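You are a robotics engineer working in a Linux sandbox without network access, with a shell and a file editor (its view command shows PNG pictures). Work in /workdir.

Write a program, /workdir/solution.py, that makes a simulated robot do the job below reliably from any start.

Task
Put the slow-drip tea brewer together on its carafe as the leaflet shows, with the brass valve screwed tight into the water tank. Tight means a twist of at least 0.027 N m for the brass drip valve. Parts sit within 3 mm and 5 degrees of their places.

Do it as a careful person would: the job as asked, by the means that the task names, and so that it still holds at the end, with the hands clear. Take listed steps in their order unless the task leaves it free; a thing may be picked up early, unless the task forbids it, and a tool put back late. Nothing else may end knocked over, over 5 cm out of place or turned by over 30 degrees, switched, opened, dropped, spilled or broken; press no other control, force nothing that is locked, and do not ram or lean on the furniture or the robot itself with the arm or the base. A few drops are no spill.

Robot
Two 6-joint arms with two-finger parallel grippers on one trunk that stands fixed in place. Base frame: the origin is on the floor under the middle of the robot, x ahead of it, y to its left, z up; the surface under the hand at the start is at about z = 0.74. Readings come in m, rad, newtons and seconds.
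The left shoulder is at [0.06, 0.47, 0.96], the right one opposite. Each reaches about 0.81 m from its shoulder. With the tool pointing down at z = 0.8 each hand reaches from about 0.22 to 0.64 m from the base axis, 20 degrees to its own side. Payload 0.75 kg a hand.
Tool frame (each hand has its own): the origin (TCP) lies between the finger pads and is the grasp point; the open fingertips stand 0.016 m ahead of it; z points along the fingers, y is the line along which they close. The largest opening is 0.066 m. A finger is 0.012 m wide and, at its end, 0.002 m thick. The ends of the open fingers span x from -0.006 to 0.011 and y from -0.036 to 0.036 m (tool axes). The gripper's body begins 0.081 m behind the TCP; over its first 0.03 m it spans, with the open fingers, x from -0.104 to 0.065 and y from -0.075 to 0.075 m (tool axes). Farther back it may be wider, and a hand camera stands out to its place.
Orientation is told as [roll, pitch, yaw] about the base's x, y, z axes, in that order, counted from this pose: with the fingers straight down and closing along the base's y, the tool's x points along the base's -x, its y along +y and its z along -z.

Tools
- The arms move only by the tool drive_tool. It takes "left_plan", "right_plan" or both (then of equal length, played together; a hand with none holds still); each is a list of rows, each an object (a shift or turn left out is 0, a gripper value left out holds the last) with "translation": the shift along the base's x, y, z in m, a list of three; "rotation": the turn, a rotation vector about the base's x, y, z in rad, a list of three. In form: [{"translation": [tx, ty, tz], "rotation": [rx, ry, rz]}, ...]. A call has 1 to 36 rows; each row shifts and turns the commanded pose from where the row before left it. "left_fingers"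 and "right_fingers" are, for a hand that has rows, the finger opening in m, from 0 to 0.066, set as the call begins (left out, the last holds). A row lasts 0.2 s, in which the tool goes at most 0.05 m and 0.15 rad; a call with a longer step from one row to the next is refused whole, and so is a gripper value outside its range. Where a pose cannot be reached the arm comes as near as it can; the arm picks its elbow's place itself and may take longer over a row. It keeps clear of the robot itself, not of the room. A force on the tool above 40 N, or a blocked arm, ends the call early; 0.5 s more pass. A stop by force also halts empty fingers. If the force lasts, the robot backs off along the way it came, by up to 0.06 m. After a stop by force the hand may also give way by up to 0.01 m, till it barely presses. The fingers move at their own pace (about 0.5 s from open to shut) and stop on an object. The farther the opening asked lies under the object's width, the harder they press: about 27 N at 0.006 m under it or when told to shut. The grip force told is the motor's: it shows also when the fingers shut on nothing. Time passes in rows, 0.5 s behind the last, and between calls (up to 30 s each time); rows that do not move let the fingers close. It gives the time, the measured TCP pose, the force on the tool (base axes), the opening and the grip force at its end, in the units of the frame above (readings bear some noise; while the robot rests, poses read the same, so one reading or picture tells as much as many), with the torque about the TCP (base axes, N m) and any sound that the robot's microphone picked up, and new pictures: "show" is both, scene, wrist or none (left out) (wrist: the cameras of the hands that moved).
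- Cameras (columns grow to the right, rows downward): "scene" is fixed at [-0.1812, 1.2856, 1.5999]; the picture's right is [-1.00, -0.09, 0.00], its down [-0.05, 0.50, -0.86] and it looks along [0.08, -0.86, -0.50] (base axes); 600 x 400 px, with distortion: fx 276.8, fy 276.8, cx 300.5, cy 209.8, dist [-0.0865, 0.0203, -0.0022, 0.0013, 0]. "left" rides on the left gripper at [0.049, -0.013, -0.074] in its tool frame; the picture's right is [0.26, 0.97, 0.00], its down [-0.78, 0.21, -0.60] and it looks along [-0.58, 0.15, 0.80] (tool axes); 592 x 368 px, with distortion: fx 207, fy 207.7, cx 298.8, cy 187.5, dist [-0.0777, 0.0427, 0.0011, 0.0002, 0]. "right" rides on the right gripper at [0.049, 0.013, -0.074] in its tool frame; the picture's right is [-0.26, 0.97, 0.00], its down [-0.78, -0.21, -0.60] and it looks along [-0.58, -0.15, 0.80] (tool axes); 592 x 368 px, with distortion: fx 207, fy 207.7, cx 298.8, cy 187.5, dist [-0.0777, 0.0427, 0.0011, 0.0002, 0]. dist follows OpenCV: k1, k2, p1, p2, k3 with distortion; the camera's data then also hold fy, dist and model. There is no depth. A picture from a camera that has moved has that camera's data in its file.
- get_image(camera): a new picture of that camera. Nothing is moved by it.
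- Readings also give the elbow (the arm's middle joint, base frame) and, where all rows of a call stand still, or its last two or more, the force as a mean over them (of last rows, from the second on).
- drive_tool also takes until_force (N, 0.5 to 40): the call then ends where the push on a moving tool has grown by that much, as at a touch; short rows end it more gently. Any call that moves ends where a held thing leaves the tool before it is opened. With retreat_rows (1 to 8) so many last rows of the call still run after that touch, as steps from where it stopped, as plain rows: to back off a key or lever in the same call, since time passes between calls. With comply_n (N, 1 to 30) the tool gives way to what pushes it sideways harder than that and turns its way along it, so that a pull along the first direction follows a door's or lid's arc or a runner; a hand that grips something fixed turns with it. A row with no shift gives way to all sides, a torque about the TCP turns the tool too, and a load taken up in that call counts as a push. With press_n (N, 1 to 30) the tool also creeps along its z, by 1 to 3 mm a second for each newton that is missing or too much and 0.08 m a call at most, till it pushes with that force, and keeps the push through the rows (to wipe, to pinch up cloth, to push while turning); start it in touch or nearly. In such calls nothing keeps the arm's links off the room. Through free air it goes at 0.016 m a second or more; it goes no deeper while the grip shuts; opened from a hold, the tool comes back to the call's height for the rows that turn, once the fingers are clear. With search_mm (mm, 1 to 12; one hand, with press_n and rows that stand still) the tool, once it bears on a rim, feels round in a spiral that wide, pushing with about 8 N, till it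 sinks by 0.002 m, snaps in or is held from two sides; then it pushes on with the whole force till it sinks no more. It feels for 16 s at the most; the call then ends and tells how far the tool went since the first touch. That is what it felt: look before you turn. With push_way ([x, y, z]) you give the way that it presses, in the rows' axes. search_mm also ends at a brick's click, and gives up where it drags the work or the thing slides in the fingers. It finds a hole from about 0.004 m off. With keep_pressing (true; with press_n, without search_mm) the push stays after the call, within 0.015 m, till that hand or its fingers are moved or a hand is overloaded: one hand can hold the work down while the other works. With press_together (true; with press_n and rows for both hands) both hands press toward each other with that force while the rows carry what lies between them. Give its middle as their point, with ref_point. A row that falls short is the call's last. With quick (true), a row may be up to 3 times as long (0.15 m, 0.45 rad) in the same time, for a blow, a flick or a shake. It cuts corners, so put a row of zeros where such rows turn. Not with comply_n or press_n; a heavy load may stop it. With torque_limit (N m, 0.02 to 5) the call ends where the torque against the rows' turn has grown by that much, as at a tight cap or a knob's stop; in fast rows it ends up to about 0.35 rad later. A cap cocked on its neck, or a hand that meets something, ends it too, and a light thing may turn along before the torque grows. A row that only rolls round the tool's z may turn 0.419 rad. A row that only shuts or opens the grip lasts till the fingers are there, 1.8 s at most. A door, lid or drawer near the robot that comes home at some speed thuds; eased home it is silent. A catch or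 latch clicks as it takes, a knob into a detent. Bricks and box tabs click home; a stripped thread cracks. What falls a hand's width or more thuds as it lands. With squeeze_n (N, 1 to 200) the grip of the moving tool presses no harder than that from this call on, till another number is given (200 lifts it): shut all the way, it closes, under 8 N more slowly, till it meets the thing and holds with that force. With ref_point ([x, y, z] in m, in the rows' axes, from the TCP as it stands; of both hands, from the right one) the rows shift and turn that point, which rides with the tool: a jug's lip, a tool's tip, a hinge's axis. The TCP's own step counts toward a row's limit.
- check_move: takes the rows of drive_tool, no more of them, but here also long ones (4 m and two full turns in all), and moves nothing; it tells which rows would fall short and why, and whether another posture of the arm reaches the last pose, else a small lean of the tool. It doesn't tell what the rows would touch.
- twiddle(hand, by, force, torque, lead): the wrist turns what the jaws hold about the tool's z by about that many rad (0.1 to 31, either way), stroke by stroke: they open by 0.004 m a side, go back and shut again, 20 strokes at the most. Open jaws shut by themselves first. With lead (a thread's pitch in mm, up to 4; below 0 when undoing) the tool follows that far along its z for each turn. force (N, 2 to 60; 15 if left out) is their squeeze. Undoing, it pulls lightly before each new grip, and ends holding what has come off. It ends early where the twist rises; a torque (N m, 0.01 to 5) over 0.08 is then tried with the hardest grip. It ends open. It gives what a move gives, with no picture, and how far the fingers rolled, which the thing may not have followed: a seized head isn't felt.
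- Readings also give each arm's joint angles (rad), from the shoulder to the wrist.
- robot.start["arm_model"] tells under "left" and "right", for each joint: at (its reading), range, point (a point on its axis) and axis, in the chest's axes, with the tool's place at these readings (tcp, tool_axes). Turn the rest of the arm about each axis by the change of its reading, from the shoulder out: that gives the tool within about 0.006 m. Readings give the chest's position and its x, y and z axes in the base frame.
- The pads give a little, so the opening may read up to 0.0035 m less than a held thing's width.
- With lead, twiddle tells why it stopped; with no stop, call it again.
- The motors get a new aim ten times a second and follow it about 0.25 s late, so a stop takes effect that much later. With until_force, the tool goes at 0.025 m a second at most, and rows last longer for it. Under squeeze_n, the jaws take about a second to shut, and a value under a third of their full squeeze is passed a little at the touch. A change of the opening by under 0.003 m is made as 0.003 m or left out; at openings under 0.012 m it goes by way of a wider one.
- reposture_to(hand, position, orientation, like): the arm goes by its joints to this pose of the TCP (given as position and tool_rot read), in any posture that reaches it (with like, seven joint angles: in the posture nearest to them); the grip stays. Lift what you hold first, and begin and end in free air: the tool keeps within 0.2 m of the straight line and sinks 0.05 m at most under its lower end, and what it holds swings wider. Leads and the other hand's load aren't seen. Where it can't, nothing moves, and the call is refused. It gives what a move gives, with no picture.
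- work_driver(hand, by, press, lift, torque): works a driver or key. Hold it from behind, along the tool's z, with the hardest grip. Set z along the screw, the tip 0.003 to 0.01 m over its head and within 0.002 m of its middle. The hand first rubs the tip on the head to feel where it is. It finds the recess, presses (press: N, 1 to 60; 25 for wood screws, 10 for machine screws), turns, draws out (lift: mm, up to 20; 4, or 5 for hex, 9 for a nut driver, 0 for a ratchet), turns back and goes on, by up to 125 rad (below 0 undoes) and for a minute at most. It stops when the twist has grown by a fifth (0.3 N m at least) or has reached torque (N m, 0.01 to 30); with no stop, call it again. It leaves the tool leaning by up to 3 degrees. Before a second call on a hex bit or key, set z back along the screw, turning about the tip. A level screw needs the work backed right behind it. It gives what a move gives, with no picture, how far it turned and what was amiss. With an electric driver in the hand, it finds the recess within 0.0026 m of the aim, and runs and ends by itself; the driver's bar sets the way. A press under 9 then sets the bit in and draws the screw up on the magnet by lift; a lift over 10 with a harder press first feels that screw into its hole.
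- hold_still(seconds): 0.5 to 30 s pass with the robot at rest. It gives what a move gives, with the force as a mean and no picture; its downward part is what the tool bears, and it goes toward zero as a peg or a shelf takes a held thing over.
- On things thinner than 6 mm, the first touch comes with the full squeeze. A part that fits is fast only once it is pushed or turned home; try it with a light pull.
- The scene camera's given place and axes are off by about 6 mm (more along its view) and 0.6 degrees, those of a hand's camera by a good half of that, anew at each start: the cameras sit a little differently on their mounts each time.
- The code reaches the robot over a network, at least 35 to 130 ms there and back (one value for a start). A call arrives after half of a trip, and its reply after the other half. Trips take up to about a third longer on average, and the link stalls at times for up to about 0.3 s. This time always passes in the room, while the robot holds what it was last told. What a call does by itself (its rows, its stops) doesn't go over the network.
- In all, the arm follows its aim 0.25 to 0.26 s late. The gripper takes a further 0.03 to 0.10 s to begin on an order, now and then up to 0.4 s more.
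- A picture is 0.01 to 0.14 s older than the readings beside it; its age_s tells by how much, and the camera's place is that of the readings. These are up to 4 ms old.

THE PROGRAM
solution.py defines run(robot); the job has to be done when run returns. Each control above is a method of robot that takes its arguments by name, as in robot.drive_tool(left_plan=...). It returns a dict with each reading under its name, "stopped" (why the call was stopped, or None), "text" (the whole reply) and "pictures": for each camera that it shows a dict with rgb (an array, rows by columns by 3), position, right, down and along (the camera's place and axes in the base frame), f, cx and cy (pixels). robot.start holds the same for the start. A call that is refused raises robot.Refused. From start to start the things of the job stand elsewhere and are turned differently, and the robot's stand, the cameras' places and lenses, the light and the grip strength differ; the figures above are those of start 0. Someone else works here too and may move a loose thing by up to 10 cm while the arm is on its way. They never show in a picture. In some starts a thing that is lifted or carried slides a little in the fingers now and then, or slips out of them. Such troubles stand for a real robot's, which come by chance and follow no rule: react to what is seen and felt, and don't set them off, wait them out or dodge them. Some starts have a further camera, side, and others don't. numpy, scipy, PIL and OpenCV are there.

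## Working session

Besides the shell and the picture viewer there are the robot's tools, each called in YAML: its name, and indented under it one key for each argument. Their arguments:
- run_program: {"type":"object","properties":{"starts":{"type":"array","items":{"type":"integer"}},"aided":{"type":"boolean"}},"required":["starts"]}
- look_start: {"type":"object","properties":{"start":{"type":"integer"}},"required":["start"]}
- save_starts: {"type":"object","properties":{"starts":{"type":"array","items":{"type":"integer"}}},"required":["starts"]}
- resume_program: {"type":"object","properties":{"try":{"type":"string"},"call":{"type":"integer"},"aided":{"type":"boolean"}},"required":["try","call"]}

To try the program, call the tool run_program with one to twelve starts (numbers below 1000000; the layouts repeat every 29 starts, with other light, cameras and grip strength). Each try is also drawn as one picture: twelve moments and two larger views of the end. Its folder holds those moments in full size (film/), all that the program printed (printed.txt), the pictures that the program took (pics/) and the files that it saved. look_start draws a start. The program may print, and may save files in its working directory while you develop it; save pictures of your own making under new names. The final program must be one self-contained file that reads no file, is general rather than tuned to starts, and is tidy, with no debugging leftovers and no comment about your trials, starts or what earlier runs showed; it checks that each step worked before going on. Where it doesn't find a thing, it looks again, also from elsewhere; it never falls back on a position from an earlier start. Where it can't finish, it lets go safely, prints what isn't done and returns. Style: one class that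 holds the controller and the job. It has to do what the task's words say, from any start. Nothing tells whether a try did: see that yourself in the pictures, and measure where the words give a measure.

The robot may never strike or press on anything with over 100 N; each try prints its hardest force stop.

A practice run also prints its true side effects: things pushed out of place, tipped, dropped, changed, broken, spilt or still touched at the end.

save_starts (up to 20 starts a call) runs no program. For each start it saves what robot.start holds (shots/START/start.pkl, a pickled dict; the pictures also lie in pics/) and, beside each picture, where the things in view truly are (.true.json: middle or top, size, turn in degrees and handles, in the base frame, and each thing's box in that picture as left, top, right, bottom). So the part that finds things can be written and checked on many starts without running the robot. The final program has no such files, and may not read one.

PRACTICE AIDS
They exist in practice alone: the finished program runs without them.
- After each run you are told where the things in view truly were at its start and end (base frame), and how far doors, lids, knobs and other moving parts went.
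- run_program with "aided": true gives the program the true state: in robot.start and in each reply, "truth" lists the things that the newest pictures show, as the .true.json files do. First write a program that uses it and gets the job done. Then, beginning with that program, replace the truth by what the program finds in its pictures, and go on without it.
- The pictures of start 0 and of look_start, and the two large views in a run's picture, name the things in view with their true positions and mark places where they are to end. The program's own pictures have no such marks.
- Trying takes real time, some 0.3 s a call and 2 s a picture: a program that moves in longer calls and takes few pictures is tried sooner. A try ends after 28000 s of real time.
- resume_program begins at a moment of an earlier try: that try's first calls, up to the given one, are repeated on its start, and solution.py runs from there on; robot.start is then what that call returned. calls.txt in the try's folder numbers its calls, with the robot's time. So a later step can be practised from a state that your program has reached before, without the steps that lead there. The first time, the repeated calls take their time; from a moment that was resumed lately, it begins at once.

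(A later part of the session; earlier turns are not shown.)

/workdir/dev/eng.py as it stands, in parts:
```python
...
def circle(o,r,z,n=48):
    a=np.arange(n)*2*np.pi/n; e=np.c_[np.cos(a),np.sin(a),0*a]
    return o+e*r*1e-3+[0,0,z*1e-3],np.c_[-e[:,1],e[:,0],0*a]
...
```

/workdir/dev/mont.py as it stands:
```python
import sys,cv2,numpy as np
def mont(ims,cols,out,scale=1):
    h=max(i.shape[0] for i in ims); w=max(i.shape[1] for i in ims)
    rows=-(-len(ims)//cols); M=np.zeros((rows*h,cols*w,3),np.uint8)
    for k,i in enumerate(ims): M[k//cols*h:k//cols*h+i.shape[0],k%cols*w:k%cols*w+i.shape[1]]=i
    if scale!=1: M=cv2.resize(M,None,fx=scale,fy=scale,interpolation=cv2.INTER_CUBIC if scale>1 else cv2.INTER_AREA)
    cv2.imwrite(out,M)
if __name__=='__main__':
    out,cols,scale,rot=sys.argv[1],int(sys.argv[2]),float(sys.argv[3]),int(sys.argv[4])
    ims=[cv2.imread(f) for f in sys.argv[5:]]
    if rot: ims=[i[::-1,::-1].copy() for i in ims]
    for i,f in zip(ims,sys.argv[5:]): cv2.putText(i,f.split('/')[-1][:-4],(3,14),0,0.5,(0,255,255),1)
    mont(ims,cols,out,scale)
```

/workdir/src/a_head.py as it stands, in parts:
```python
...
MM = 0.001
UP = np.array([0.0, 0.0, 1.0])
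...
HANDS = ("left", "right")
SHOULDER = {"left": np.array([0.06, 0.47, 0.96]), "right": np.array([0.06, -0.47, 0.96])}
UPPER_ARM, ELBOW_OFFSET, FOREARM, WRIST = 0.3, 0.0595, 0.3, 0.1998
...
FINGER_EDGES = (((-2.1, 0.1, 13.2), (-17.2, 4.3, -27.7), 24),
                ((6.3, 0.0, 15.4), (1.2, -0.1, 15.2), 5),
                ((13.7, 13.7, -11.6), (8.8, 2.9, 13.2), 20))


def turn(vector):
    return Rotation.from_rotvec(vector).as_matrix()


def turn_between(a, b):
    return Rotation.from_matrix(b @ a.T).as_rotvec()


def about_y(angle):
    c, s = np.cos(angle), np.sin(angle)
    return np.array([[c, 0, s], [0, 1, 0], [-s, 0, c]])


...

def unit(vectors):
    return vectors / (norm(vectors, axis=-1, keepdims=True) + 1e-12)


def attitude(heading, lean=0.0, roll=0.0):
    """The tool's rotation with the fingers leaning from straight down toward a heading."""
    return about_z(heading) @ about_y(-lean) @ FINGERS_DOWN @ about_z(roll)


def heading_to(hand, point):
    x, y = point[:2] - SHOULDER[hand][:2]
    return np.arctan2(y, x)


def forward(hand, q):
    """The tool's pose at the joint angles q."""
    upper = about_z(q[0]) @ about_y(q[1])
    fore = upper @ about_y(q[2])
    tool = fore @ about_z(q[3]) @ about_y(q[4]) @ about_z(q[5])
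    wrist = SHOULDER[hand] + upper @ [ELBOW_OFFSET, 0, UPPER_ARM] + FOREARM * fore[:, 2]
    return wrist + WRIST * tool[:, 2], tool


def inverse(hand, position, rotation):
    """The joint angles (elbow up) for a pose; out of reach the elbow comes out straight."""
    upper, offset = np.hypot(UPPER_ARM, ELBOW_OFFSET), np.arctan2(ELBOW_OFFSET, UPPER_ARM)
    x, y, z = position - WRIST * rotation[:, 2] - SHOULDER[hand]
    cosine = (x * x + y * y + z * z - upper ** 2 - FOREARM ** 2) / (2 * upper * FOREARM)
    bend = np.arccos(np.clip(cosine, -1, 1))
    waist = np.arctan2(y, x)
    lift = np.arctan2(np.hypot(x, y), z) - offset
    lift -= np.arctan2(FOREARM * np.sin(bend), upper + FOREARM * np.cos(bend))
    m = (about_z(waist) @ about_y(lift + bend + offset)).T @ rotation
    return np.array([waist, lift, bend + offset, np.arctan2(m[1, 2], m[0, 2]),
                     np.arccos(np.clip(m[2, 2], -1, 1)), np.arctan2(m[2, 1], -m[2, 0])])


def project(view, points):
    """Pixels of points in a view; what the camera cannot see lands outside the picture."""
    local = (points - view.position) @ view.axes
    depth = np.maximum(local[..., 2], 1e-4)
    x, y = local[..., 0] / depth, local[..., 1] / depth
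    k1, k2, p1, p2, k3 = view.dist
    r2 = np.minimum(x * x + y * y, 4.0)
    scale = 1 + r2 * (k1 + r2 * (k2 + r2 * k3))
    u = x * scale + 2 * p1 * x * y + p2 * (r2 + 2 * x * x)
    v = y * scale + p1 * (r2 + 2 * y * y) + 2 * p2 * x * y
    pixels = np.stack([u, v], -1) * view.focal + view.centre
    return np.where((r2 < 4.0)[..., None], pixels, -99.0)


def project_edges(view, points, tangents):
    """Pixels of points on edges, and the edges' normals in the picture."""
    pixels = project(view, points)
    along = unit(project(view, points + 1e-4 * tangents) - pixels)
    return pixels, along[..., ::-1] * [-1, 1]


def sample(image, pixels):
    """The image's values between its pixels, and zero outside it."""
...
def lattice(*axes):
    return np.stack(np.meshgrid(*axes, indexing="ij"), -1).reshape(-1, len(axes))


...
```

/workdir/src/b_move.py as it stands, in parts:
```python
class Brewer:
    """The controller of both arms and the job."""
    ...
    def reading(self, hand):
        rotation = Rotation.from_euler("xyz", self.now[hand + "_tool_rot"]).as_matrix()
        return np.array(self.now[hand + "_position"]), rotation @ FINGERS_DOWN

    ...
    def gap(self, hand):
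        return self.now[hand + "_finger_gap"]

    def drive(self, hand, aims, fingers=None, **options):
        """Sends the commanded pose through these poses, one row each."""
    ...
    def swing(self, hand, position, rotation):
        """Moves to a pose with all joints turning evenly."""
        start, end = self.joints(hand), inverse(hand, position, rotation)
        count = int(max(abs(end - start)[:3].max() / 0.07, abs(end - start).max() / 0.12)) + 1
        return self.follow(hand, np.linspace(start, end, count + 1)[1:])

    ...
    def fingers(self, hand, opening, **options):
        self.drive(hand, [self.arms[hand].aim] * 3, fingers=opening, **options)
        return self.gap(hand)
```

View /workdir/pics/m.png

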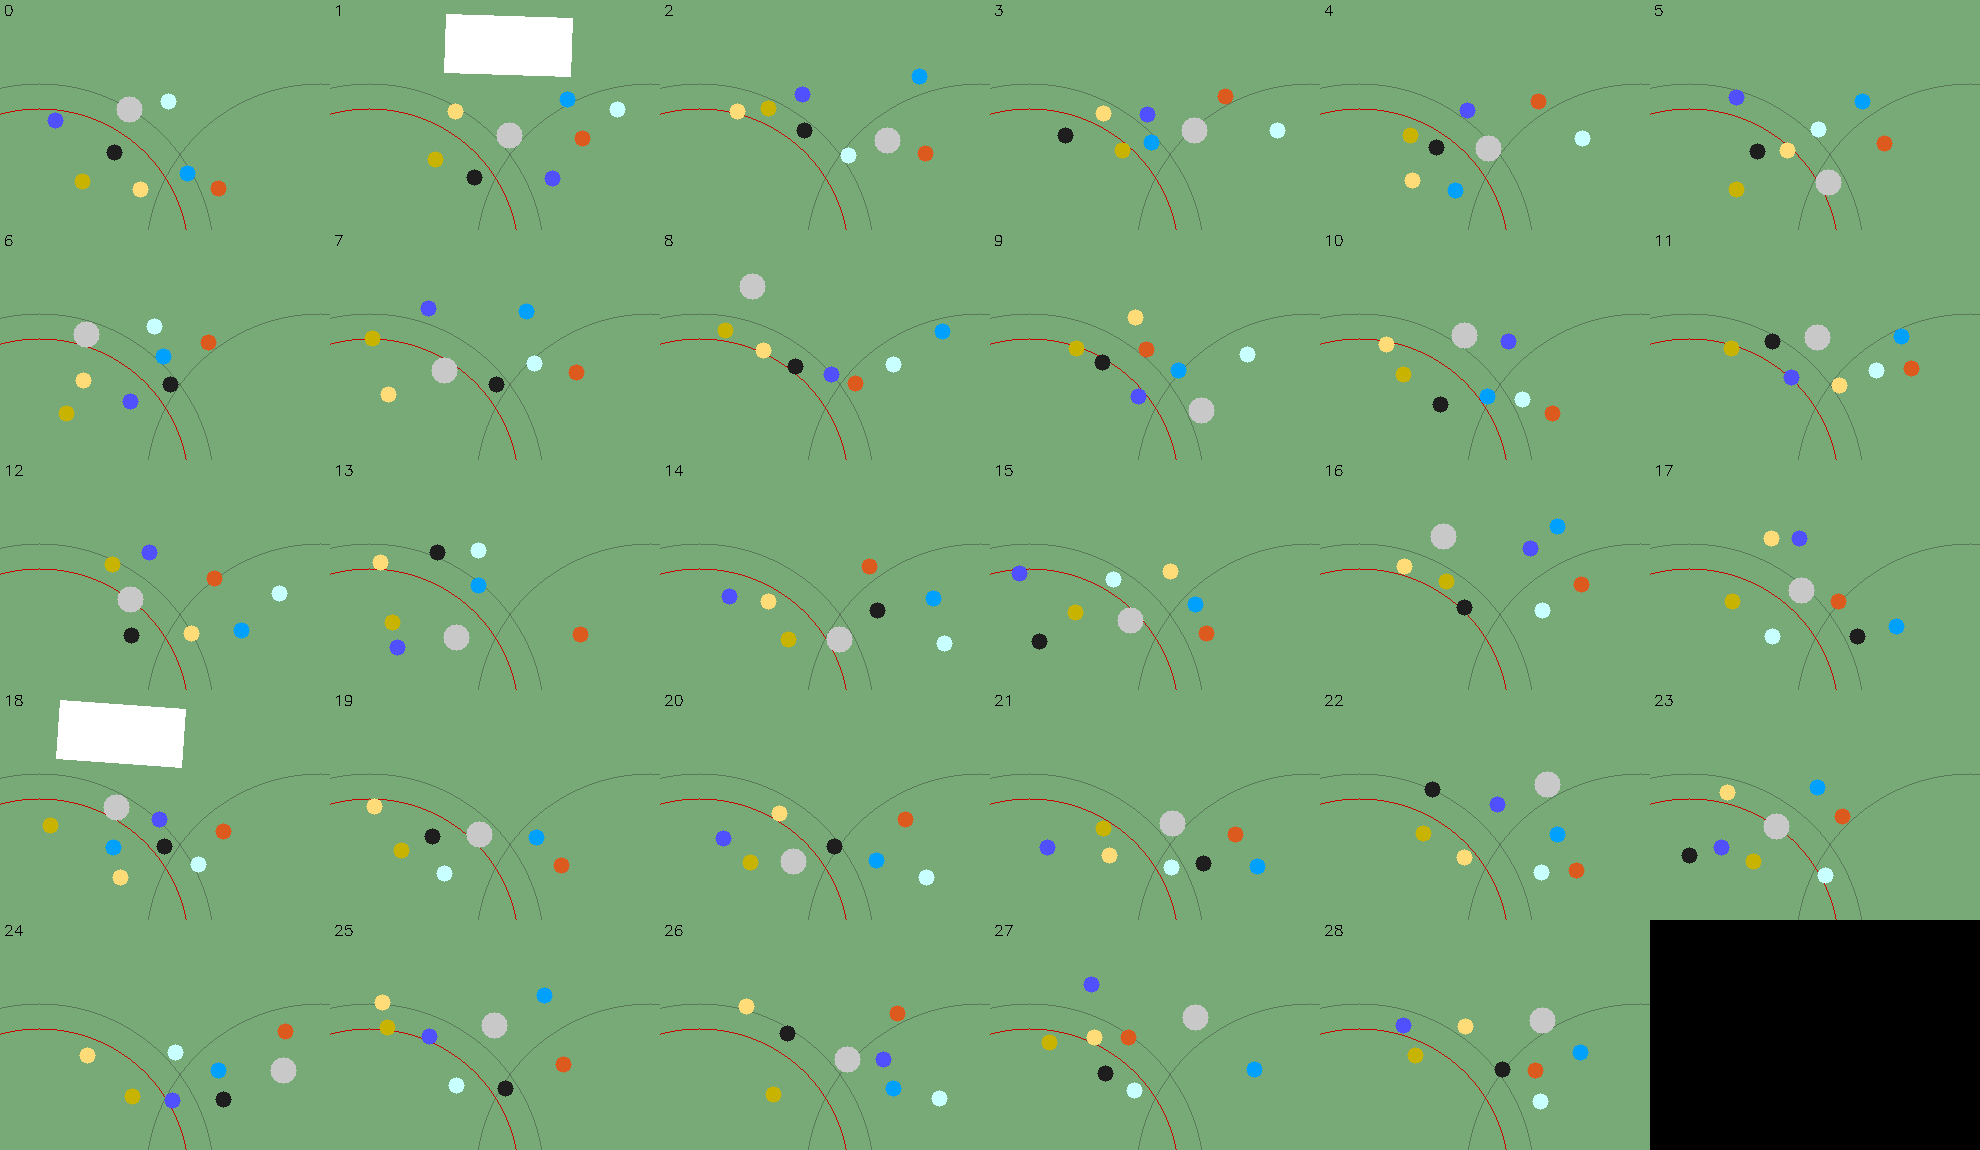

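```bash
cd /workdir; cat > dev/e12.py <<'E'
def run(robot):
    b=Brewer(robot); h='left'
    b.swing('right',np.array([0.3,-0.55,1.08]),attitude(0))
    def ok(p,R,h='left'):
        p0,R0=b.arms[h].aim; m=p+[0.15,0,0.0]; m=np.array([0.38,p[1]*.5+.2,1.0])
        r=robot.check_move(**{h+'_plan':[{'translation':list(m-p0),'rotation':list(turn_between(R0,R))},{'translation':list(p-m),'rotation':[0,0,0]}]})
        return [v for k,v in r.items() if 'short' in k]
    for lean,roll in((0,0),(0.5,0),(0,1.57)):
      for y in(0.0,0.15,0.45):
        o=[]
        for z in(0.76,0.8,0.85,0.9):
            lo,hi=0.1,0.4; why=''
            for _ in range(6):
                x=(lo+hi)/2; p=np.array([x,y,z]); w=ok(p,attitude(heading_to(h,p) if lean else 0,lean,roll))
                if w: lo=x; why=w
                else: hi=x
            o.append(round(hi,3))
        print(lean,roll,y,o,str(why)[:200])
E
cat src/a_head.py src/b_move.py dev/e12.py > solution.py
```

```text
(no output)
```

run_program:
  starts: [9]

```text
start 9: the program ran to its end; ended at 26 s after 217 calls; force stops 0; side effects: none; picture: runs/015_start9/film.png
truly, at the start (base frame, m): glass carafe middle [0.319, -0.106, 0.784], turned -101.0 degrees; black collar middle [0.48, 0.226, 0.753], turned -6.0 degrees; short glass chamber middle [0.504, -0.258, 0.769], turned -136.0 degrees; steel flower basket middle [0.366, 0.106, 0.763], turned -76.0 degrees; copper shower plate middle [0.521, 0.08, 0.75], turned -96.0 degrees; blue-striped water tank middle [0.453, -0.028, 0.775], turned -6.0 degrees; bamboo lid middle [0.63, 0.115, 0.749], turned -166.0 degrees; brass drip valve middle [0.524, 0.311, 0.803], turned -122.0 degrees; bamboo valve holder middle [0.524, 0.311,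 0.751], turned -122.0 degrees
truly, at the end (base frame, m): glass carafe middle [0.319, -0.106, 0.784], turned -101.0 degrees; black collar middle [0.48, 0.226, 0.753], turned -6.0 degrees; short glass chamber middle [0.504, -0.258, 0.769], turned -136.0 degrees; steel flower basket middle [0.366, 0.106, 0.763], turned -76.0 degrees; copper shower plate middle [0.521, 0.08, 0.75], turned -96.0 degrees; blue-striped water tank middle [0.453, -0.028, 0.775], turned -6.0 degrees; bamboo lid middle [0.63, 0.115, 0.749], turned -166.0 degrees; brass drip valve middle [0.524, 0.311, 0.803], turned -122.0 degrees; bamboo valve holder middle [0.524, 0.311, 0.751], turned -122.0 degrees
0 0 0.0 [0.208, 0.194, 0.105, 0.105] 
0 0 0.15 [0.208, 0.194, 0.105, 0.105] 
0 0 0.45 [0.236, 0.222, 0.184, 0.17] ["row 2 (row 2: the arm would meet the robot's body; short by 0.004 m and 0.0 rad; no clear posture reaches the last pose from here; it does with the tool turned by [0.192, -0.192, 0.0] rad about the 
0.5 0 0.0 [0.269, 0.241, 0.105, 0.105] 
0.5 0 0.15 [0.339, 0.241, 0.105, 0.105] 
0.5 0 0.45 [0.4, 0.4, 0.25, 0.203] ["row 2 (row 2: the arm would meet the robot's body; short by 0.005 m and 0.0 rad; no clear posture reaches the last pose from here; it does with the tool turned by [-0.14, 0.209, -0.087] rad about th
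0 1.57 0.0 [0.241, 0.231, 0.105, 0.105] 
0 1.57 0.15 [0.241, 0.231, 0.105, 0.105] 
0 1.57 0.45 [0.25, 0.236, 0.212, 0.189] ["row 2 (row 2: the arm would meet the robot's body; short by 0.007 m and 0.0 rad; no clear posture reaches the last pose from here; it does with the tool turned by [0.0, 0.524, 0.0] rad about the bas
```

```bash
cd /workdir; python - <<'E'
s=open('src/a_head.py').read()
old=s[s.index('def forward(hand, q):'):s.index('def inverse(')]
new='''def forward(hand, q):
    """The tool's pose at the joint angles q, for one set of angles or for many."""
    upper = about_z(q[..., 0]) @ about_y(q[..., 1])
    fore = upper @ about_y(q[..., 2])
    tool = fore @ about_z(q[..., 3]) @ about_y(q[..., 4]) @ about_z(q[..., 5])
    wrist = SHOULDER[hand] + upper @ [ELBOW_OFFSET, 0, UPPER_ARM] + FOREARM * fore[..., 2]
    return wrist + WRIST * tool[..., 2], tool


'''
s=s.replace(old,new)
old=s[s.index('def about_y('):s.index('def unit(')]
new='''def about(axis, angle):
    i, j = (axis + 1) % 3, (axis + 2) % 3
    matrix = np.zeros(np.shape(angle) + (3, 3))
    matrix[..., axis, axis] = 1
    matrix[..., i, i] = matrix[..., j, j] = np.cos(angle)
    matrix[..., j, i], matrix[..., i, j] = np.sin(angle), -np.sin(angle)
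    return matrix


def about_y(angle):
    return about(1, angle)


def about_z(angle):
    return about(2, angle)


'''
s=s.replace(old,new)
s=s.replace('''

def turn(vector):''','''
# The hand cameras: place (mm) and turn (degrees about x, y, z) in the tool frame.
CAMERA = {"left": ((48.5, -13, -74), (-36.66, 0, 75.15)),
          "right": ((48.5, 13, -74), (-36.66, 0, 104.85))}
PINCH = np.array([3, 0, 9]) * MM      # the middle of the pads near the fingertips

# The parts in the leaflet's order (mm from the foot): the radius that is gripped, the
# height of the grip, the whole height, and how far the foot sinks into the part below.
PARTS = {"carafe": (26.5, 85, 88, 0), "collar": (29, 20, 26, 12), "chamber": (28, 44, 58, 10),
         "basket": (28, 40, 46, 32), "plate": (28, 15, 21, 7), "tank": (28, 56, 70, 10),
         "valve": (8, 93, 104, 0), "lid": (29, 14.5, 19, 7)}


def turn(vector):''',1)
open('src/a_head.py','w').write(s)
E
cat > src/c_see.py <<'E'
    # ------------------------------------------------------------------ seeing

    def mount(self, hand, error=None):
        """The camera's pose in the tool frame."""
        error = self.arms[hand].mount if error is None else error
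        place, angles = CAMERA[hand]
        axes = Rotation.from_euler("xyz", angles, degrees=True).as_matrix()
        return np.array(place) * MM + axes @ error[:3], axes @ turn(error[3:])

    def look(self, hand):
        """A new picture from a hand's camera, taken at rest."""
        self.drive(hand, [self.arms[hand].aim])
        picture = self.robot.get_image(camera=hand)["pictures"][hand]
        view = SimpleNamespace(
            hand=hand, rgb=picture["rgb"], gap=self.gap(hand), blurred={},
            q=inverse(hand, *self.reading(hand)), dist=picture.get("dist", np.zeros(5)),
            focal=np.array([picture["f"], picture.get("fy", picture["f"])]),
            centre=np.array([picture["cx"], picture["cy"]]))
        self.place_view(view)
        return view

    def place_view(self, view):
        """Gives a view its camera's pose by the present calibration, and masks the fingers."""
        view.tool = position, rotation = forward(view.hand, view.q + self.arms[view.hand].offsets)
        shift, axes = self.mount(view.hand)
        view.position, view.axes = position + rotation @ shift, rotation @ axes
        view.free = np.zeros(view.rgb.shape[:2], np.float32)
        view.free[3:-3, 3:-3] = 1
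        for side in (1, -1):
            hull = (np.array(FINGER_HULL) * MM + [0, view.gap / 2, 0]) * [1, side, 1]
            hull = lattice(range(len(hull)), range(len(hull))).tolist() and hull
            pixels = project(view, position + hull @ rotation.T)
            cv2.fillConvexPoly(view.free, cv2.convexHull(np.round(pixels).astype(np.int32)), 0)
        view.free = cv2.erode(view.free, np.ones((5, 5)))

    def fit_fingers(self, hand, views):
        """Finds how the camera sits on the hand from the outline of the open fingers."""
        image = np.exp(np.mean([np.log(v.rgb.mean(2) + 15) for v in views], 0)).astype(np.float32)
        points, tangents = [], []
        for side in (1, -1):
            for start, end, count in FINGER_EDGES:
                edge = (np.linspace(start, end, count) * MM + [0, views[0].gap / 2, 0]) * [1, side, 1]
                points.append(edge)
                tangents.append(np.tile(side * unit(edge[-1] - edge[0]), (count, 1)))
        points, tangents = np.vstack(points), np.vstack(tangents)

        def outline(error, shifts=0):
            camera = SimpleNamespace(**vars(views[0]))
            camera.position, camera.axes = self.mount(hand, error)
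            return project_edges(camera, points - shifts, tangents)

        def step(blur, pixels, normals):
            smooth = cv2.GaussianBlur(image, (0, 0), blur)
            return sample(smooth, pixels + 1.3 * blur * normals) - sample(smooth, pixels - 1.3 * blur * normals)

        across, along = np.arange(-12, 12.1, 1.5) * MM, np.arange(-18, 18.1, 2) * MM
        shifts = lattice(across, across, along)
        scores = step(2.0, *outline(np.zeros(6), (shifts @ self.mount(hand, np.zeros(6))[1].T)[:, None]))
        error = np.r_[shifts[np.minimum(scores, 30).mean(1).argmax()], 0, 0, 0]
        for span in (5, 2):
            pixels, normals = outline(error)
            offsets = np.arange(-span, span + 0.01, 0.125)
            profile = step(0.8, pixels[:, None] + offsets[:, None] * normals[:, None], normals[:, None])
            found = pixels + offsets[profile.argmax(1), None] * normals
            error = least_squares(
                lambda e: np.r_[((outline(e)[0] - found) * normals).sum(1) / 0.5, e / MOUNT_DOUBT],
                error, x_scale=MOUNT_DOUBT, loss="soft_l1").x
        self.arms[hand].mount = self.arms[hand].mount_seen = error
        return np.median(abs(((outline(error)[0] - found) * normals).sum(1)))

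E
python - <<'E'
s=open('/workdir/src/a_head.py').read()
s=s.replace('''                ((13.7, 13.7, -11.6), (8.8, 2.9, 13.2), 20))
''','''                ((13.7, 13.7, -11.6), (8.8, 2.9, 13.2), 20))
FINGER_HULL = ((-1.1, 0, 15.3), (8.2, 0, 15.4), (8.2, 1.7, 15.4), (-24, 6, -46), (-20, 6, -75),
               (17.4, 21.7, -30), (24, 30, -45), (10, 42, -75))
MOUNT_DOUBT = np.array([0.004, 0.004, 0.006, 0.005, 0.005, 0.005])
''')
open('/workdir/src/a_head.py','w').write(s)
E
cat > dev/h.py <<'E'
import sys,pickle,glob,os,time; sys.path.insert(0,'/workdir/dev')
src=''.join(open(f).read() for f in sorted(glob.glob('/workdir/src/[a-y]_*.py')))
exec(compile(src,'sol','exec'))
from mont import mont
np.set_printoptions(suppress=True,precision=1,linewidth=200)
NAMES={'glass carafe':'carafe','black collar':'collar','short glass chamber':'chamber','steel flower basket':'basket','copper shower plate':'plate','blue-striped water tank':'tank','bamboo lid':'lid','brass drip valve':'valve','bamboo valve holder':'holder'}
def truthpos(r): return {NAMES[t['name']]:np.array([t['centre'][0],t['centre'][1],t['foot_top_z'][0]]) for t in r['truth'] if t['name'] in NAMES}
class Replay:
    def __init__(s,start): s.start=start
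    def drive_tool(s,**k): return s.l
    def get_image(s,camera): return s.r
def load(run,tags=None):
    log,moves,start=pickle.load(open(f'/workdir/runs/{run}/log.pkl','rb')); R=Replay(start); b=Brewer(R); V=[]
    for t,c,r,l in log:
        if tags and t not in tags: continue
        R.l,R.r=l,r; v=b.look(c); v.tag=t; v.truth=truthpos(r) if 'truth' in r else {}; V.append(v)
    return b,V
def dots(im,px,col=(0,0,255),s=1):
    for p in px.reshape(-1,2): cv2.circle(im,(int(round((p[0]+.5)*s-.5)),int(round((p[1]+.5)*s-.5))),1 if s>1 else 0,col,-1)
RUNS11=['011_start%d'%i for i in(1,2,5,6,7,8,10,13,15,16,19,24)]
E
cd dev; python - <<'E'
from h import *
x,mm=pickle.load(open('fingfit.pkl','rb')); ims=[]
for run in RUNS11:
    b,V=load(run)
    for h in HANDS:
        t=time.time(); r=b.fit_fingers(h,[v for v in V if v.hand==h and v.tag=='survey']); m=b.arms[h].mount
        ref=mm[run,h]; A=b.mount(h,np.zeros(6))[1]; ref=np.r_[ref[:3]@A,ref[3:]]*1e-3
        tip=[(PINCH-p)@R for p,R in(b.mount(h,m),b.mount(h,ref))]
        print(run,h,round(r,2),(m-ref)*1e3,(tip[0]-tip[1])*1e3,round(time.time()-t,2))
    if run in('011_start15','011_start19'):
        for k in(4,5,7):
            v=V[k]; b.place_view(v); im=v.rgb[...,::-1].copy(); im[v.free==0,2]=200; ims.append(im[::-1,::-1])
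mont(ims,3,'../pics/m.png')
E
```

```text
011_start1 left 0.16 [-0.  -0.1  0.5  1.2 -0.2 -0.5] [ 0.   0.2 -0.5] 0.28
011_start1 right 0.16 [ 0.3 -0.2  0.5  0.9 -2.9 -0.9] [-0.   0.2 -0.5] 0.23
011_start2 left 0.13 [-0.1 -0.3  0.7 -0.1  0.7 -0.3] [ 0.1  0.3 -0.7] 0.24
011_start2 right 0.18 [ 0.3 -0.1  0.5  1.3 -2.4  0.3] [-0.1  0.3 -0.5] 0.14
011_start5 left 0.17 [-0.2 -0.2  0.4  0.3  1.9 -0.7] [ 0.1  0.2 -0.4] 0.14
011_start5 right 0.16 [ 0.2 -0.3  0.4 -1.4 -1.7  0.2] [-0.   0.2 -0.4] 0.14
011_start6 left 0.17 [-0.2 -0.3  0.5 -0.4  2.   0.2] [ 0.   0.2 -0.5] 0.15
011_start6 right 0.15 [ 0.3 -0.1  0.5  1.7 -2.2 -0.5] [-0.1  0.2 -0.5] 0.16
011_start7 left 0.12 [-0.4 -0.1  0.4  1.4  3.6  0.4] [ 0.   0.2 -0.4] 0.15
011_start7 right 0.14 [-0.  -0.2  0.1 -0.6  0.5  0.4] [-0.   0.1 -0.1] 0.15
011_start8 left 0.14 [-0.3 -0.2  0.5 -0.1  2.7 -0.5] [ 0.1  0.2 -0.5] 0.15
011_start8 right 0.16 [ 0.2 -0.1  0.6  0.9 -1.8 -0.7] [-0.   0.2 -0.6] 0.16
011_start10 left 0.15 [-0.2 -0.2  0.4  0.5  1.6 -0.1] [ 0.   0.2 -0.4] 0.19
011_start10 right 0.13 [ 0.  -0.1  0.3  0.6 -0.2 -0.2] [ 0.   0.2 -0.3] 0.15
011_start13 left 0.16 [-0.2 -0.1  0.4  1.6  1.7  0.4] [-0.   0.2 -0.4] 0.16
011_start13 right 0.15 [ 0.  -0.   0.3  1.4 -0.3 -0.7] [-0.   0.2 -0.3] 0.16
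011_start15 left 0.16 [-0.4 -0.1  0.7  2.   3.  -0.9] [ 0.1  0.3 -0.7] 0.16
011_start15 right 0.15 [ 0.1 -0.1  0.5  1.5 -0.4 -0.4] [-0.   0.2 -0.5] 0.15
011_start16 left 0.15 [-0.2  0.   0.3  2.6  2.  -0.5] [ 0.1  0.2 -0.3] 0.16
011_start16 right 0.16 [ 0.3 -0.3  0.4 -0.7 -2.6 -0.1] [-0.   0.2 -0.4] 0.15
011_start19 left 0.14 [-0.2  0.3  0.6  6.1  2.1  1.3] [ 0.   0.3 -0.5] 0.16
011_start19 right 0.17 [-0.1 -0.1  0.5  0.8  0.9 -1.1] [ 0.   0.2 -0.5] 0.16
011_start24 left 0.15 [-0.1 -0.3  0.5 -0.5  1.3  0.2] [ 0.   0.2 -0.5] 0.16
011_start24 right 0.19 [ 0.3 -0.1  0.4  1.2 -2.4  0.6] [-0.1  0.2 -0.4] 0.16
```

View /workdir/pics/m.png

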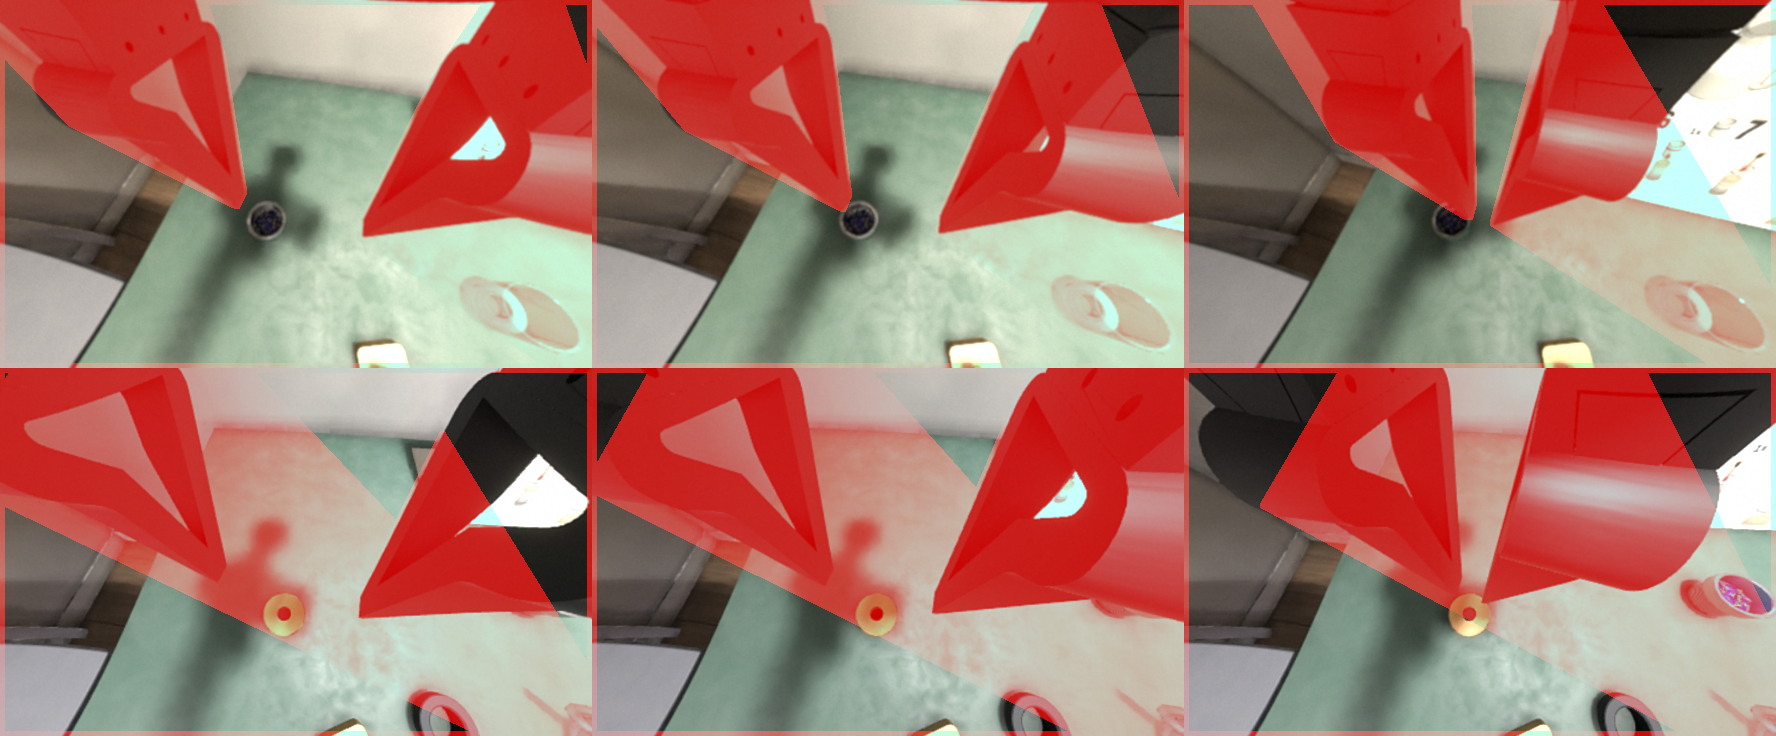

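```bash
cd /workdir; python - <<'E'
s=open('/workdir/src/a_head.py').read()
s=s.replace("depth = np.maximum(local[..., 2], 1e-4)","depth = np.maximum(local[..., 2], 0.002)")
s=s.replace('''    pixels = np.stack([u, v], -1) * view.focal + view.centre
    return np.where((r2 < 4.0)[..., None], pixels, -99.0)
''','''    return np.stack([u, v], -1) * view.focal + view.centre
''').replace("r2 = np.minimum(x * x + y * y, 4.0)","r2 = np.minimum(x * x + y * y, 3.2)")
s=s.replace("(17.4, 21.7, -30), (24, 30, -45), (10, 42, -75))","(17.4, 21.7, -30), (26, 6, -46), (26, 30, -46), (24, 32, -68))")
open('/workdir/src/a_head.py','w').write(s)
s=open('/workdir/src/c_see.py').read()
s=s.replace("            hull = lattice(range(len(hull)), range(len(hull))).tolist() and hull\n","")
open('/workdir/src/c_see.py','w').write(s)
E
cd dev; python - <<'E'
from h import *
ims=[]
for run in('011_start15','011_start19','011_start2'):
    b,V=load(run); h='left'
    b.fit_fingers(h,[v for v in V if v.hand==h and v.tag=='survey'])
    for k in(4,5,7):
        v=V[k]; b.place_view(v); im=v.rgb[...,::-1].copy(); im[v.free==0,2]=200; ims.append(im[::-1,::-1])
mont(ims,3,'../pics/m.png',0.7)
E
```

```text
(no output)
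```

View /workdir/pics/m.png

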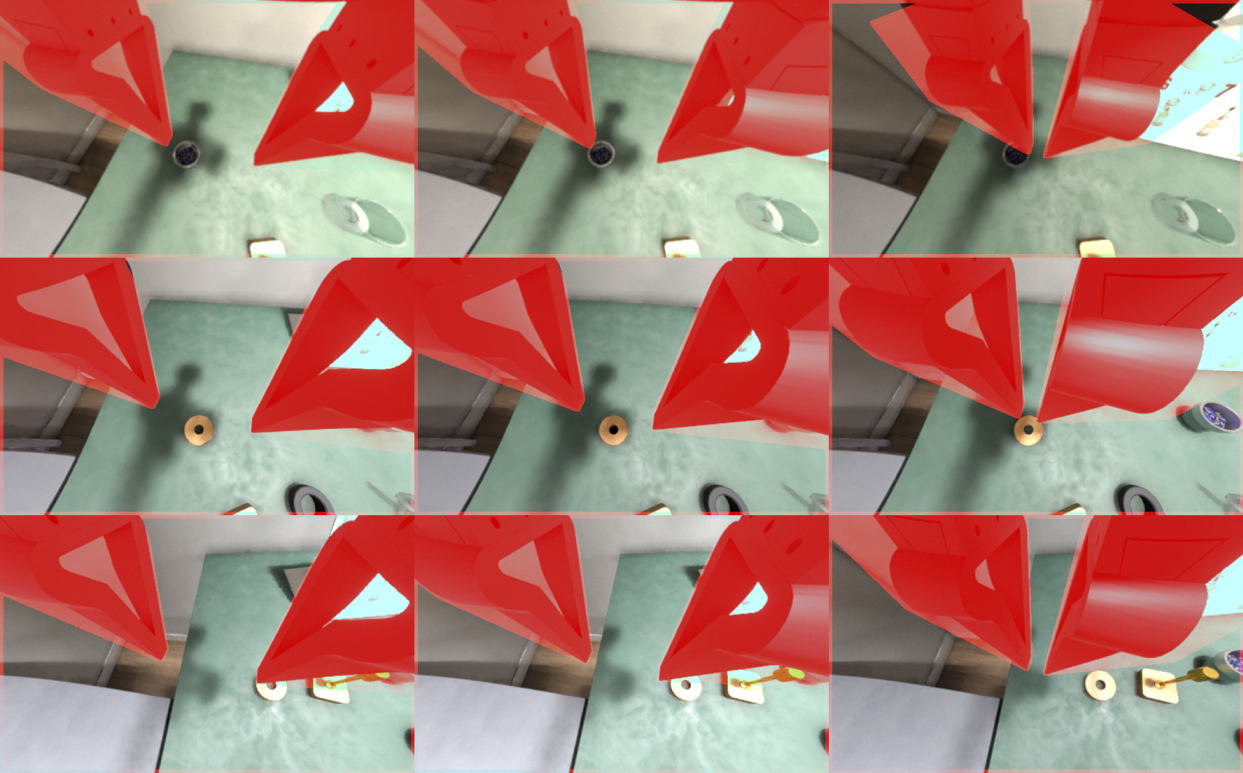

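```bash
cd /workdir; cat > src/d_fit.py <<'E'
    def slopes(self, view, blur):
        """The gradients of the picture's log colours."""
        if blur not in view.blurred:
            smooth = cv2.GaussianBlur(np.log(view.rgb.astype(np.float32) + 25), (0, 0), blur)
            view.blurred[blur] = [cv2.Sobel(smooth, -1, dx, 1 - dx, ksize=1) * (0.5 * blur) for dx in (1, 0)]
        return view.blurred[blur]

    def slope_across(self, view, pixels, normals, blur):
        dx, dy = self.slopes(view, blur)
        return sample(dx, pixels) * normals[..., :1] + sample(dy, pixels) * normals[..., 1:]

    def outline(self, name, foot, count=32):
        angle = np.arange(count) * 2 * np.pi / count
        out = np.c_[np.cos(angle), np.sin(angle), 0 * angle]
        rings = RINGS[name]
        points = np.vstack([foot + (out * r + UP * z) * MM for r, z, _ in rings])
        return points, np.tile(np.cross(UP, out), (len(rings), 1)), np.repeat([k for _, _, k in rings], count)

    def fit_part(self, view, name, foot, spread=0.1):
        top = foot + UP * PARTS[name][2] * MM
        ray = top - view.position
        far = norm(ray)
        ray = ray / far
        side = unit(np.cross(ray, view.axes[:, 1]))
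        basis = np.array([side, np.cross(ray, side), ray]) * far
        points, tangents, kinds = self.outline(name, foot)
        if sample(view.free, project(view, points)).mean() < 0.4:
            return None
        shift = np.zeros(3)
        for blur, wide, n, deep, m in [(1.5, spread, int(spread * 140) * 2 + 1, 0.06, 3), (1.0, 0.01, 7, 0.06, 7), (0.8, 0.003, 7, 0.02, 7), (0.8, 0.001, 5, 0.005, 5)]:
            pixels, normals = project_edges(view, points + shift, tangents)
            flow = np.array([project(view, points + shift + b * 1e-4) - pixels for b in basis]) / 1e-4
            steps = lattice(np.linspace(-wide, wide, n), np.linspace(-wide, wide, n), np.linspace(-deep, deep, m))
            at = pixels + np.tensordot(steps, flow, 1)
            if kinds[0] == 0:
                value = np.tanh(norm(self.slope_across(view, at, normals, blur), axis=-1) / 0.08) - np.tanh(norm(self.slope_across(view, at, normals[:, ::-1] * [1, -1], blur), axis=-1) / 0.08)
            else:
                half = max(blur, 1.0, 207 * 0.0013 / far)
                ridge = (self.slope_across(view, at - normals * half, normals, blur) - self.slope_across(view, at + normals * half, normals, blur))[..., 0] / 2
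                value = np.tanh(np.where(kinds == 1, ridge, -ridge) / 0.04)
            score = (value * sample(view.free, at)).mean(1)
            shift = shift + steps[score.argmax()] @ basis
        return SimpleNamespace(foot=foot + shift, score=score.max(), free=sample(view.free, project(view, points + shift)).mean(), seen=(top + shift - view.position) @ view.axes)

    def calibrate(self, sightings, places, fixed=False):
        """Solves for the arms' joint offsets, the camera mounts and the places of the parts."""
        keys = list(places)
        height = np.array([places[k][2] for k in keys])
        groups = {}
        for hand in HANDS:
            own = [s for s in sightings if s.hand == hand]
            if own:
                groups[hand] = (np.array([s.q for s in own]), np.array([s.seen for s in own]), [keys.index(s.key) for s in own])

        def misses(x):
            spots = np.c_[x[24:].reshape(-1, 2), height]
            out = []
            for i, hand in enumerate(HANDS):
                offsets, error = x[12 * i:12 * i + 6], x[12 * i + 6:12 * i + 12]
                out += [offsets / 0.04, (error - self.arms[hand].mount_seen) / np.r_[[0.0005] * 3, [0.003] * 3]]
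                if hand in groups:
                    q, seen, which = groups[hand]
                    position, rotation = forward(hand, q + offsets)
                    shift, axes = self.mount(hand, error)
                    local = (np.einsum("ni,nij->nj", spots[which] - position, rotation) - shift) @ axes
                    far = norm(local, axis=1, keepdims=True)
                    out += [(np.cross(local, unit(seen)) / np.hypot(0.0005, 0.002 * far)).ravel(),
                            (norm(seen, axis=1) / far[:, 0] - 1) / 0.03]
            out.append((x[24:] - start[24:]) / (0.0003 if fixed else 0.05))
            return np.concatenate(out)

        start = np.concatenate([np.r_[a.offsets, a.mount] for a in self.arms.values()] + [places[k][:2] for k in keys])
        x = least_squares(misses, start, loss="soft_l1", x_scale=0.01, max_nfev=30).x
        x = least_squares(misses, x, loss="cauchy", f_scale=2, x_scale=0.01, max_nfev=30).x
        for i, arm in enumerate(self.arms.values()):
            arm.offsets, arm.mount = x[12 * i:12 * i + 6], x[12 * i + 6:12 * i + 12]
        for k, xy in zip(keys, x[24:].reshape(-1, 2)):
            places[k] = np.r_[xy, places[k][2]]
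        return misses(x)

E
cat >> src/a_head.py <<'E'
RINGS={'collar':[(29,26,0),(17,24.5,0)],'lid':[(29,19,0),(10,19,0)],'plate':[(28,21,0),(22,20,0)],'basket':[(28,46,0),(23,45,0)],'tank':[(26.7,70,1),(28,51.5,2)],'chamber':[(26.7,58,1)],'carafe':[(25.5,88,1)]}

E
cat >> dev/h.py <<'E'
def aided_cal(b,V,fixed=True):
    for h in HANDS: b.fit_fingers(h,[v for v in V if v.hand==h and v.gap>0.064][:8])
    for spread in(0.1,0.02):
        S=[];places={}
        for v in V:
            b.place_view(v)
            for n,f in v.truth.items():
                if n not in RINGS: continue
                top=f+UP*PARTS[n][2]*MM; ray=top-v.position
                if norm(ray)>0.45 or unit(ray)[2]>-0.3: continue
                r=b.fit_part(v,n,f,spread)
                if r and r.score>0.4 and r.free>0.8:
                    key=(n,)+tuple(f); places[key]=top; S.append(SimpleNamespace(hand=v.hand,q=v.q,seen=r.seen,key=key))
        p0=dict(places); m=b.calibrate(S,places,fixed)
    for v in V: b.place_view(v)
    return S,p0,places,m
E
cd dev; time python - <<'E'
from h import *
out={}
for run in RUNS11:
    b,V=load(run,['survey']); S,p0,p,m=aided_cal(b,V)
    A={h:np.r_[b.arms[h].offsets,b.arms[h].mount] for h in HANDS}; out[run]=A
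    for a in b.arms.values(): a.offsets=np.zeros(6); a.mount=a.mount_seen
    p=dict(p0); b.calibrate(S,p,False)
    print(run,[sum(s.hand==h for s in S) for h in HANDS],np.percentile(abs(m),[50,90]),end=' ')
    for h in HANDS:
        q=inverse(h,np.array([0.38,0.05,0.85]),attitude(heading_to(h,np.array([0.38,0.05])),0.2)); a,B=forward(h,q+A[h][:6]),forward(h,q+b.arms[h].offsets)
        print(h,(B[0]-a[0])*1e3,np.degrees(turn_between(a[1],B[1])),end=' ')
    print()
pickle.dump(out,open('cal11.pkl','wb'))
E
```

```text
011_start1 [7, 12] [0.4 1.8] left [1.3 1.9 0.3] [0.1 0.  0.4] right [-0.6  2.5 -1.4] [ 0.  -0.4  0.4] 
011_start2 [14, 10] [0.4 1.6] left [-0.7  1.5 -1.3] [0.6 0.4 0.2] right [-2.7  0.8  0.3] [ 0.5 -0.   0.3] 
011_start5 [15, 11] [0.4 1.5] left [ 1.6  4.1 -0.2] [0.1 0.3 0.7] right [-1.   3.7 -0.5] [ 0.2 -0.4  0.4] 
011_start6 [15, 10] [0.4 1.6] left [-4.7  0.5  0.1] [ 0.2  0.4 -0.3] right [-2.8 -0.2  0.1] [-0.4  0.9  0. ] 
011_start7 [14, 12] [0.5 1.6] left [-4.5  3.3 -0.7] [-0.1  0.1  0.1] right [-4.4  1.4 -0.8] [-0.2  0.1  0.4] 
011_start8 [16, 11] [0.5 1.7] left [-1.8 -3.2  0.1] [-0.1 -0.1 -0.3] right [ 0.5 -2.8  0. ] [-0.2  0.3 -0.3] 
011_start10 [10, 9] [0.5 2.5] left [ 2.1 -1.3  1.9] [-0.3 -1.1 -0.4] right [ 5.9 -2.6  1.8] [ 0.  -0.4 -0.6] 
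011_start13 [11, 5] [0.4 1.2] left [6.2 2.1 0.6] [-0.4 -0.3  0.5] right [ 4.   2.8 -1.3] [-0.4 -0.9  0.4] 
011_start15 [14, 8] [0.4 1.3] left [-3.6 -0.  -0.3] [ 0.3  0.3 -0.1] right [-4.5  0.1 -0.2] [0.  0.1 0.3] 
011_start16 [11, 12] [0.4 1.8] left [ 1.8 -4.3 -1.1] [-0.4 -0.8 -0.7] right [ 6.1 -5.2  0.4] [-0.1  0.1 -0.7] 
011_start19 [12, 7] [0.3 1.2] left [-2.2 -0.4 -0.3] [ 0.1  0.2 -0.1] right [-3.1 -0.3 -0.2] [0.1 0.  0.2] 
011_start24 [12, 9] [0.4 1.3] left [ 3.5 -2.6 -0.1] [-0.2 -0.3  0. ] right [ 5.5 -2.7 -0. ] [ 0.2 -0.1 -0.4] 
real	0m24.821s
user	0m24.846s
sys	0m0.898s
```

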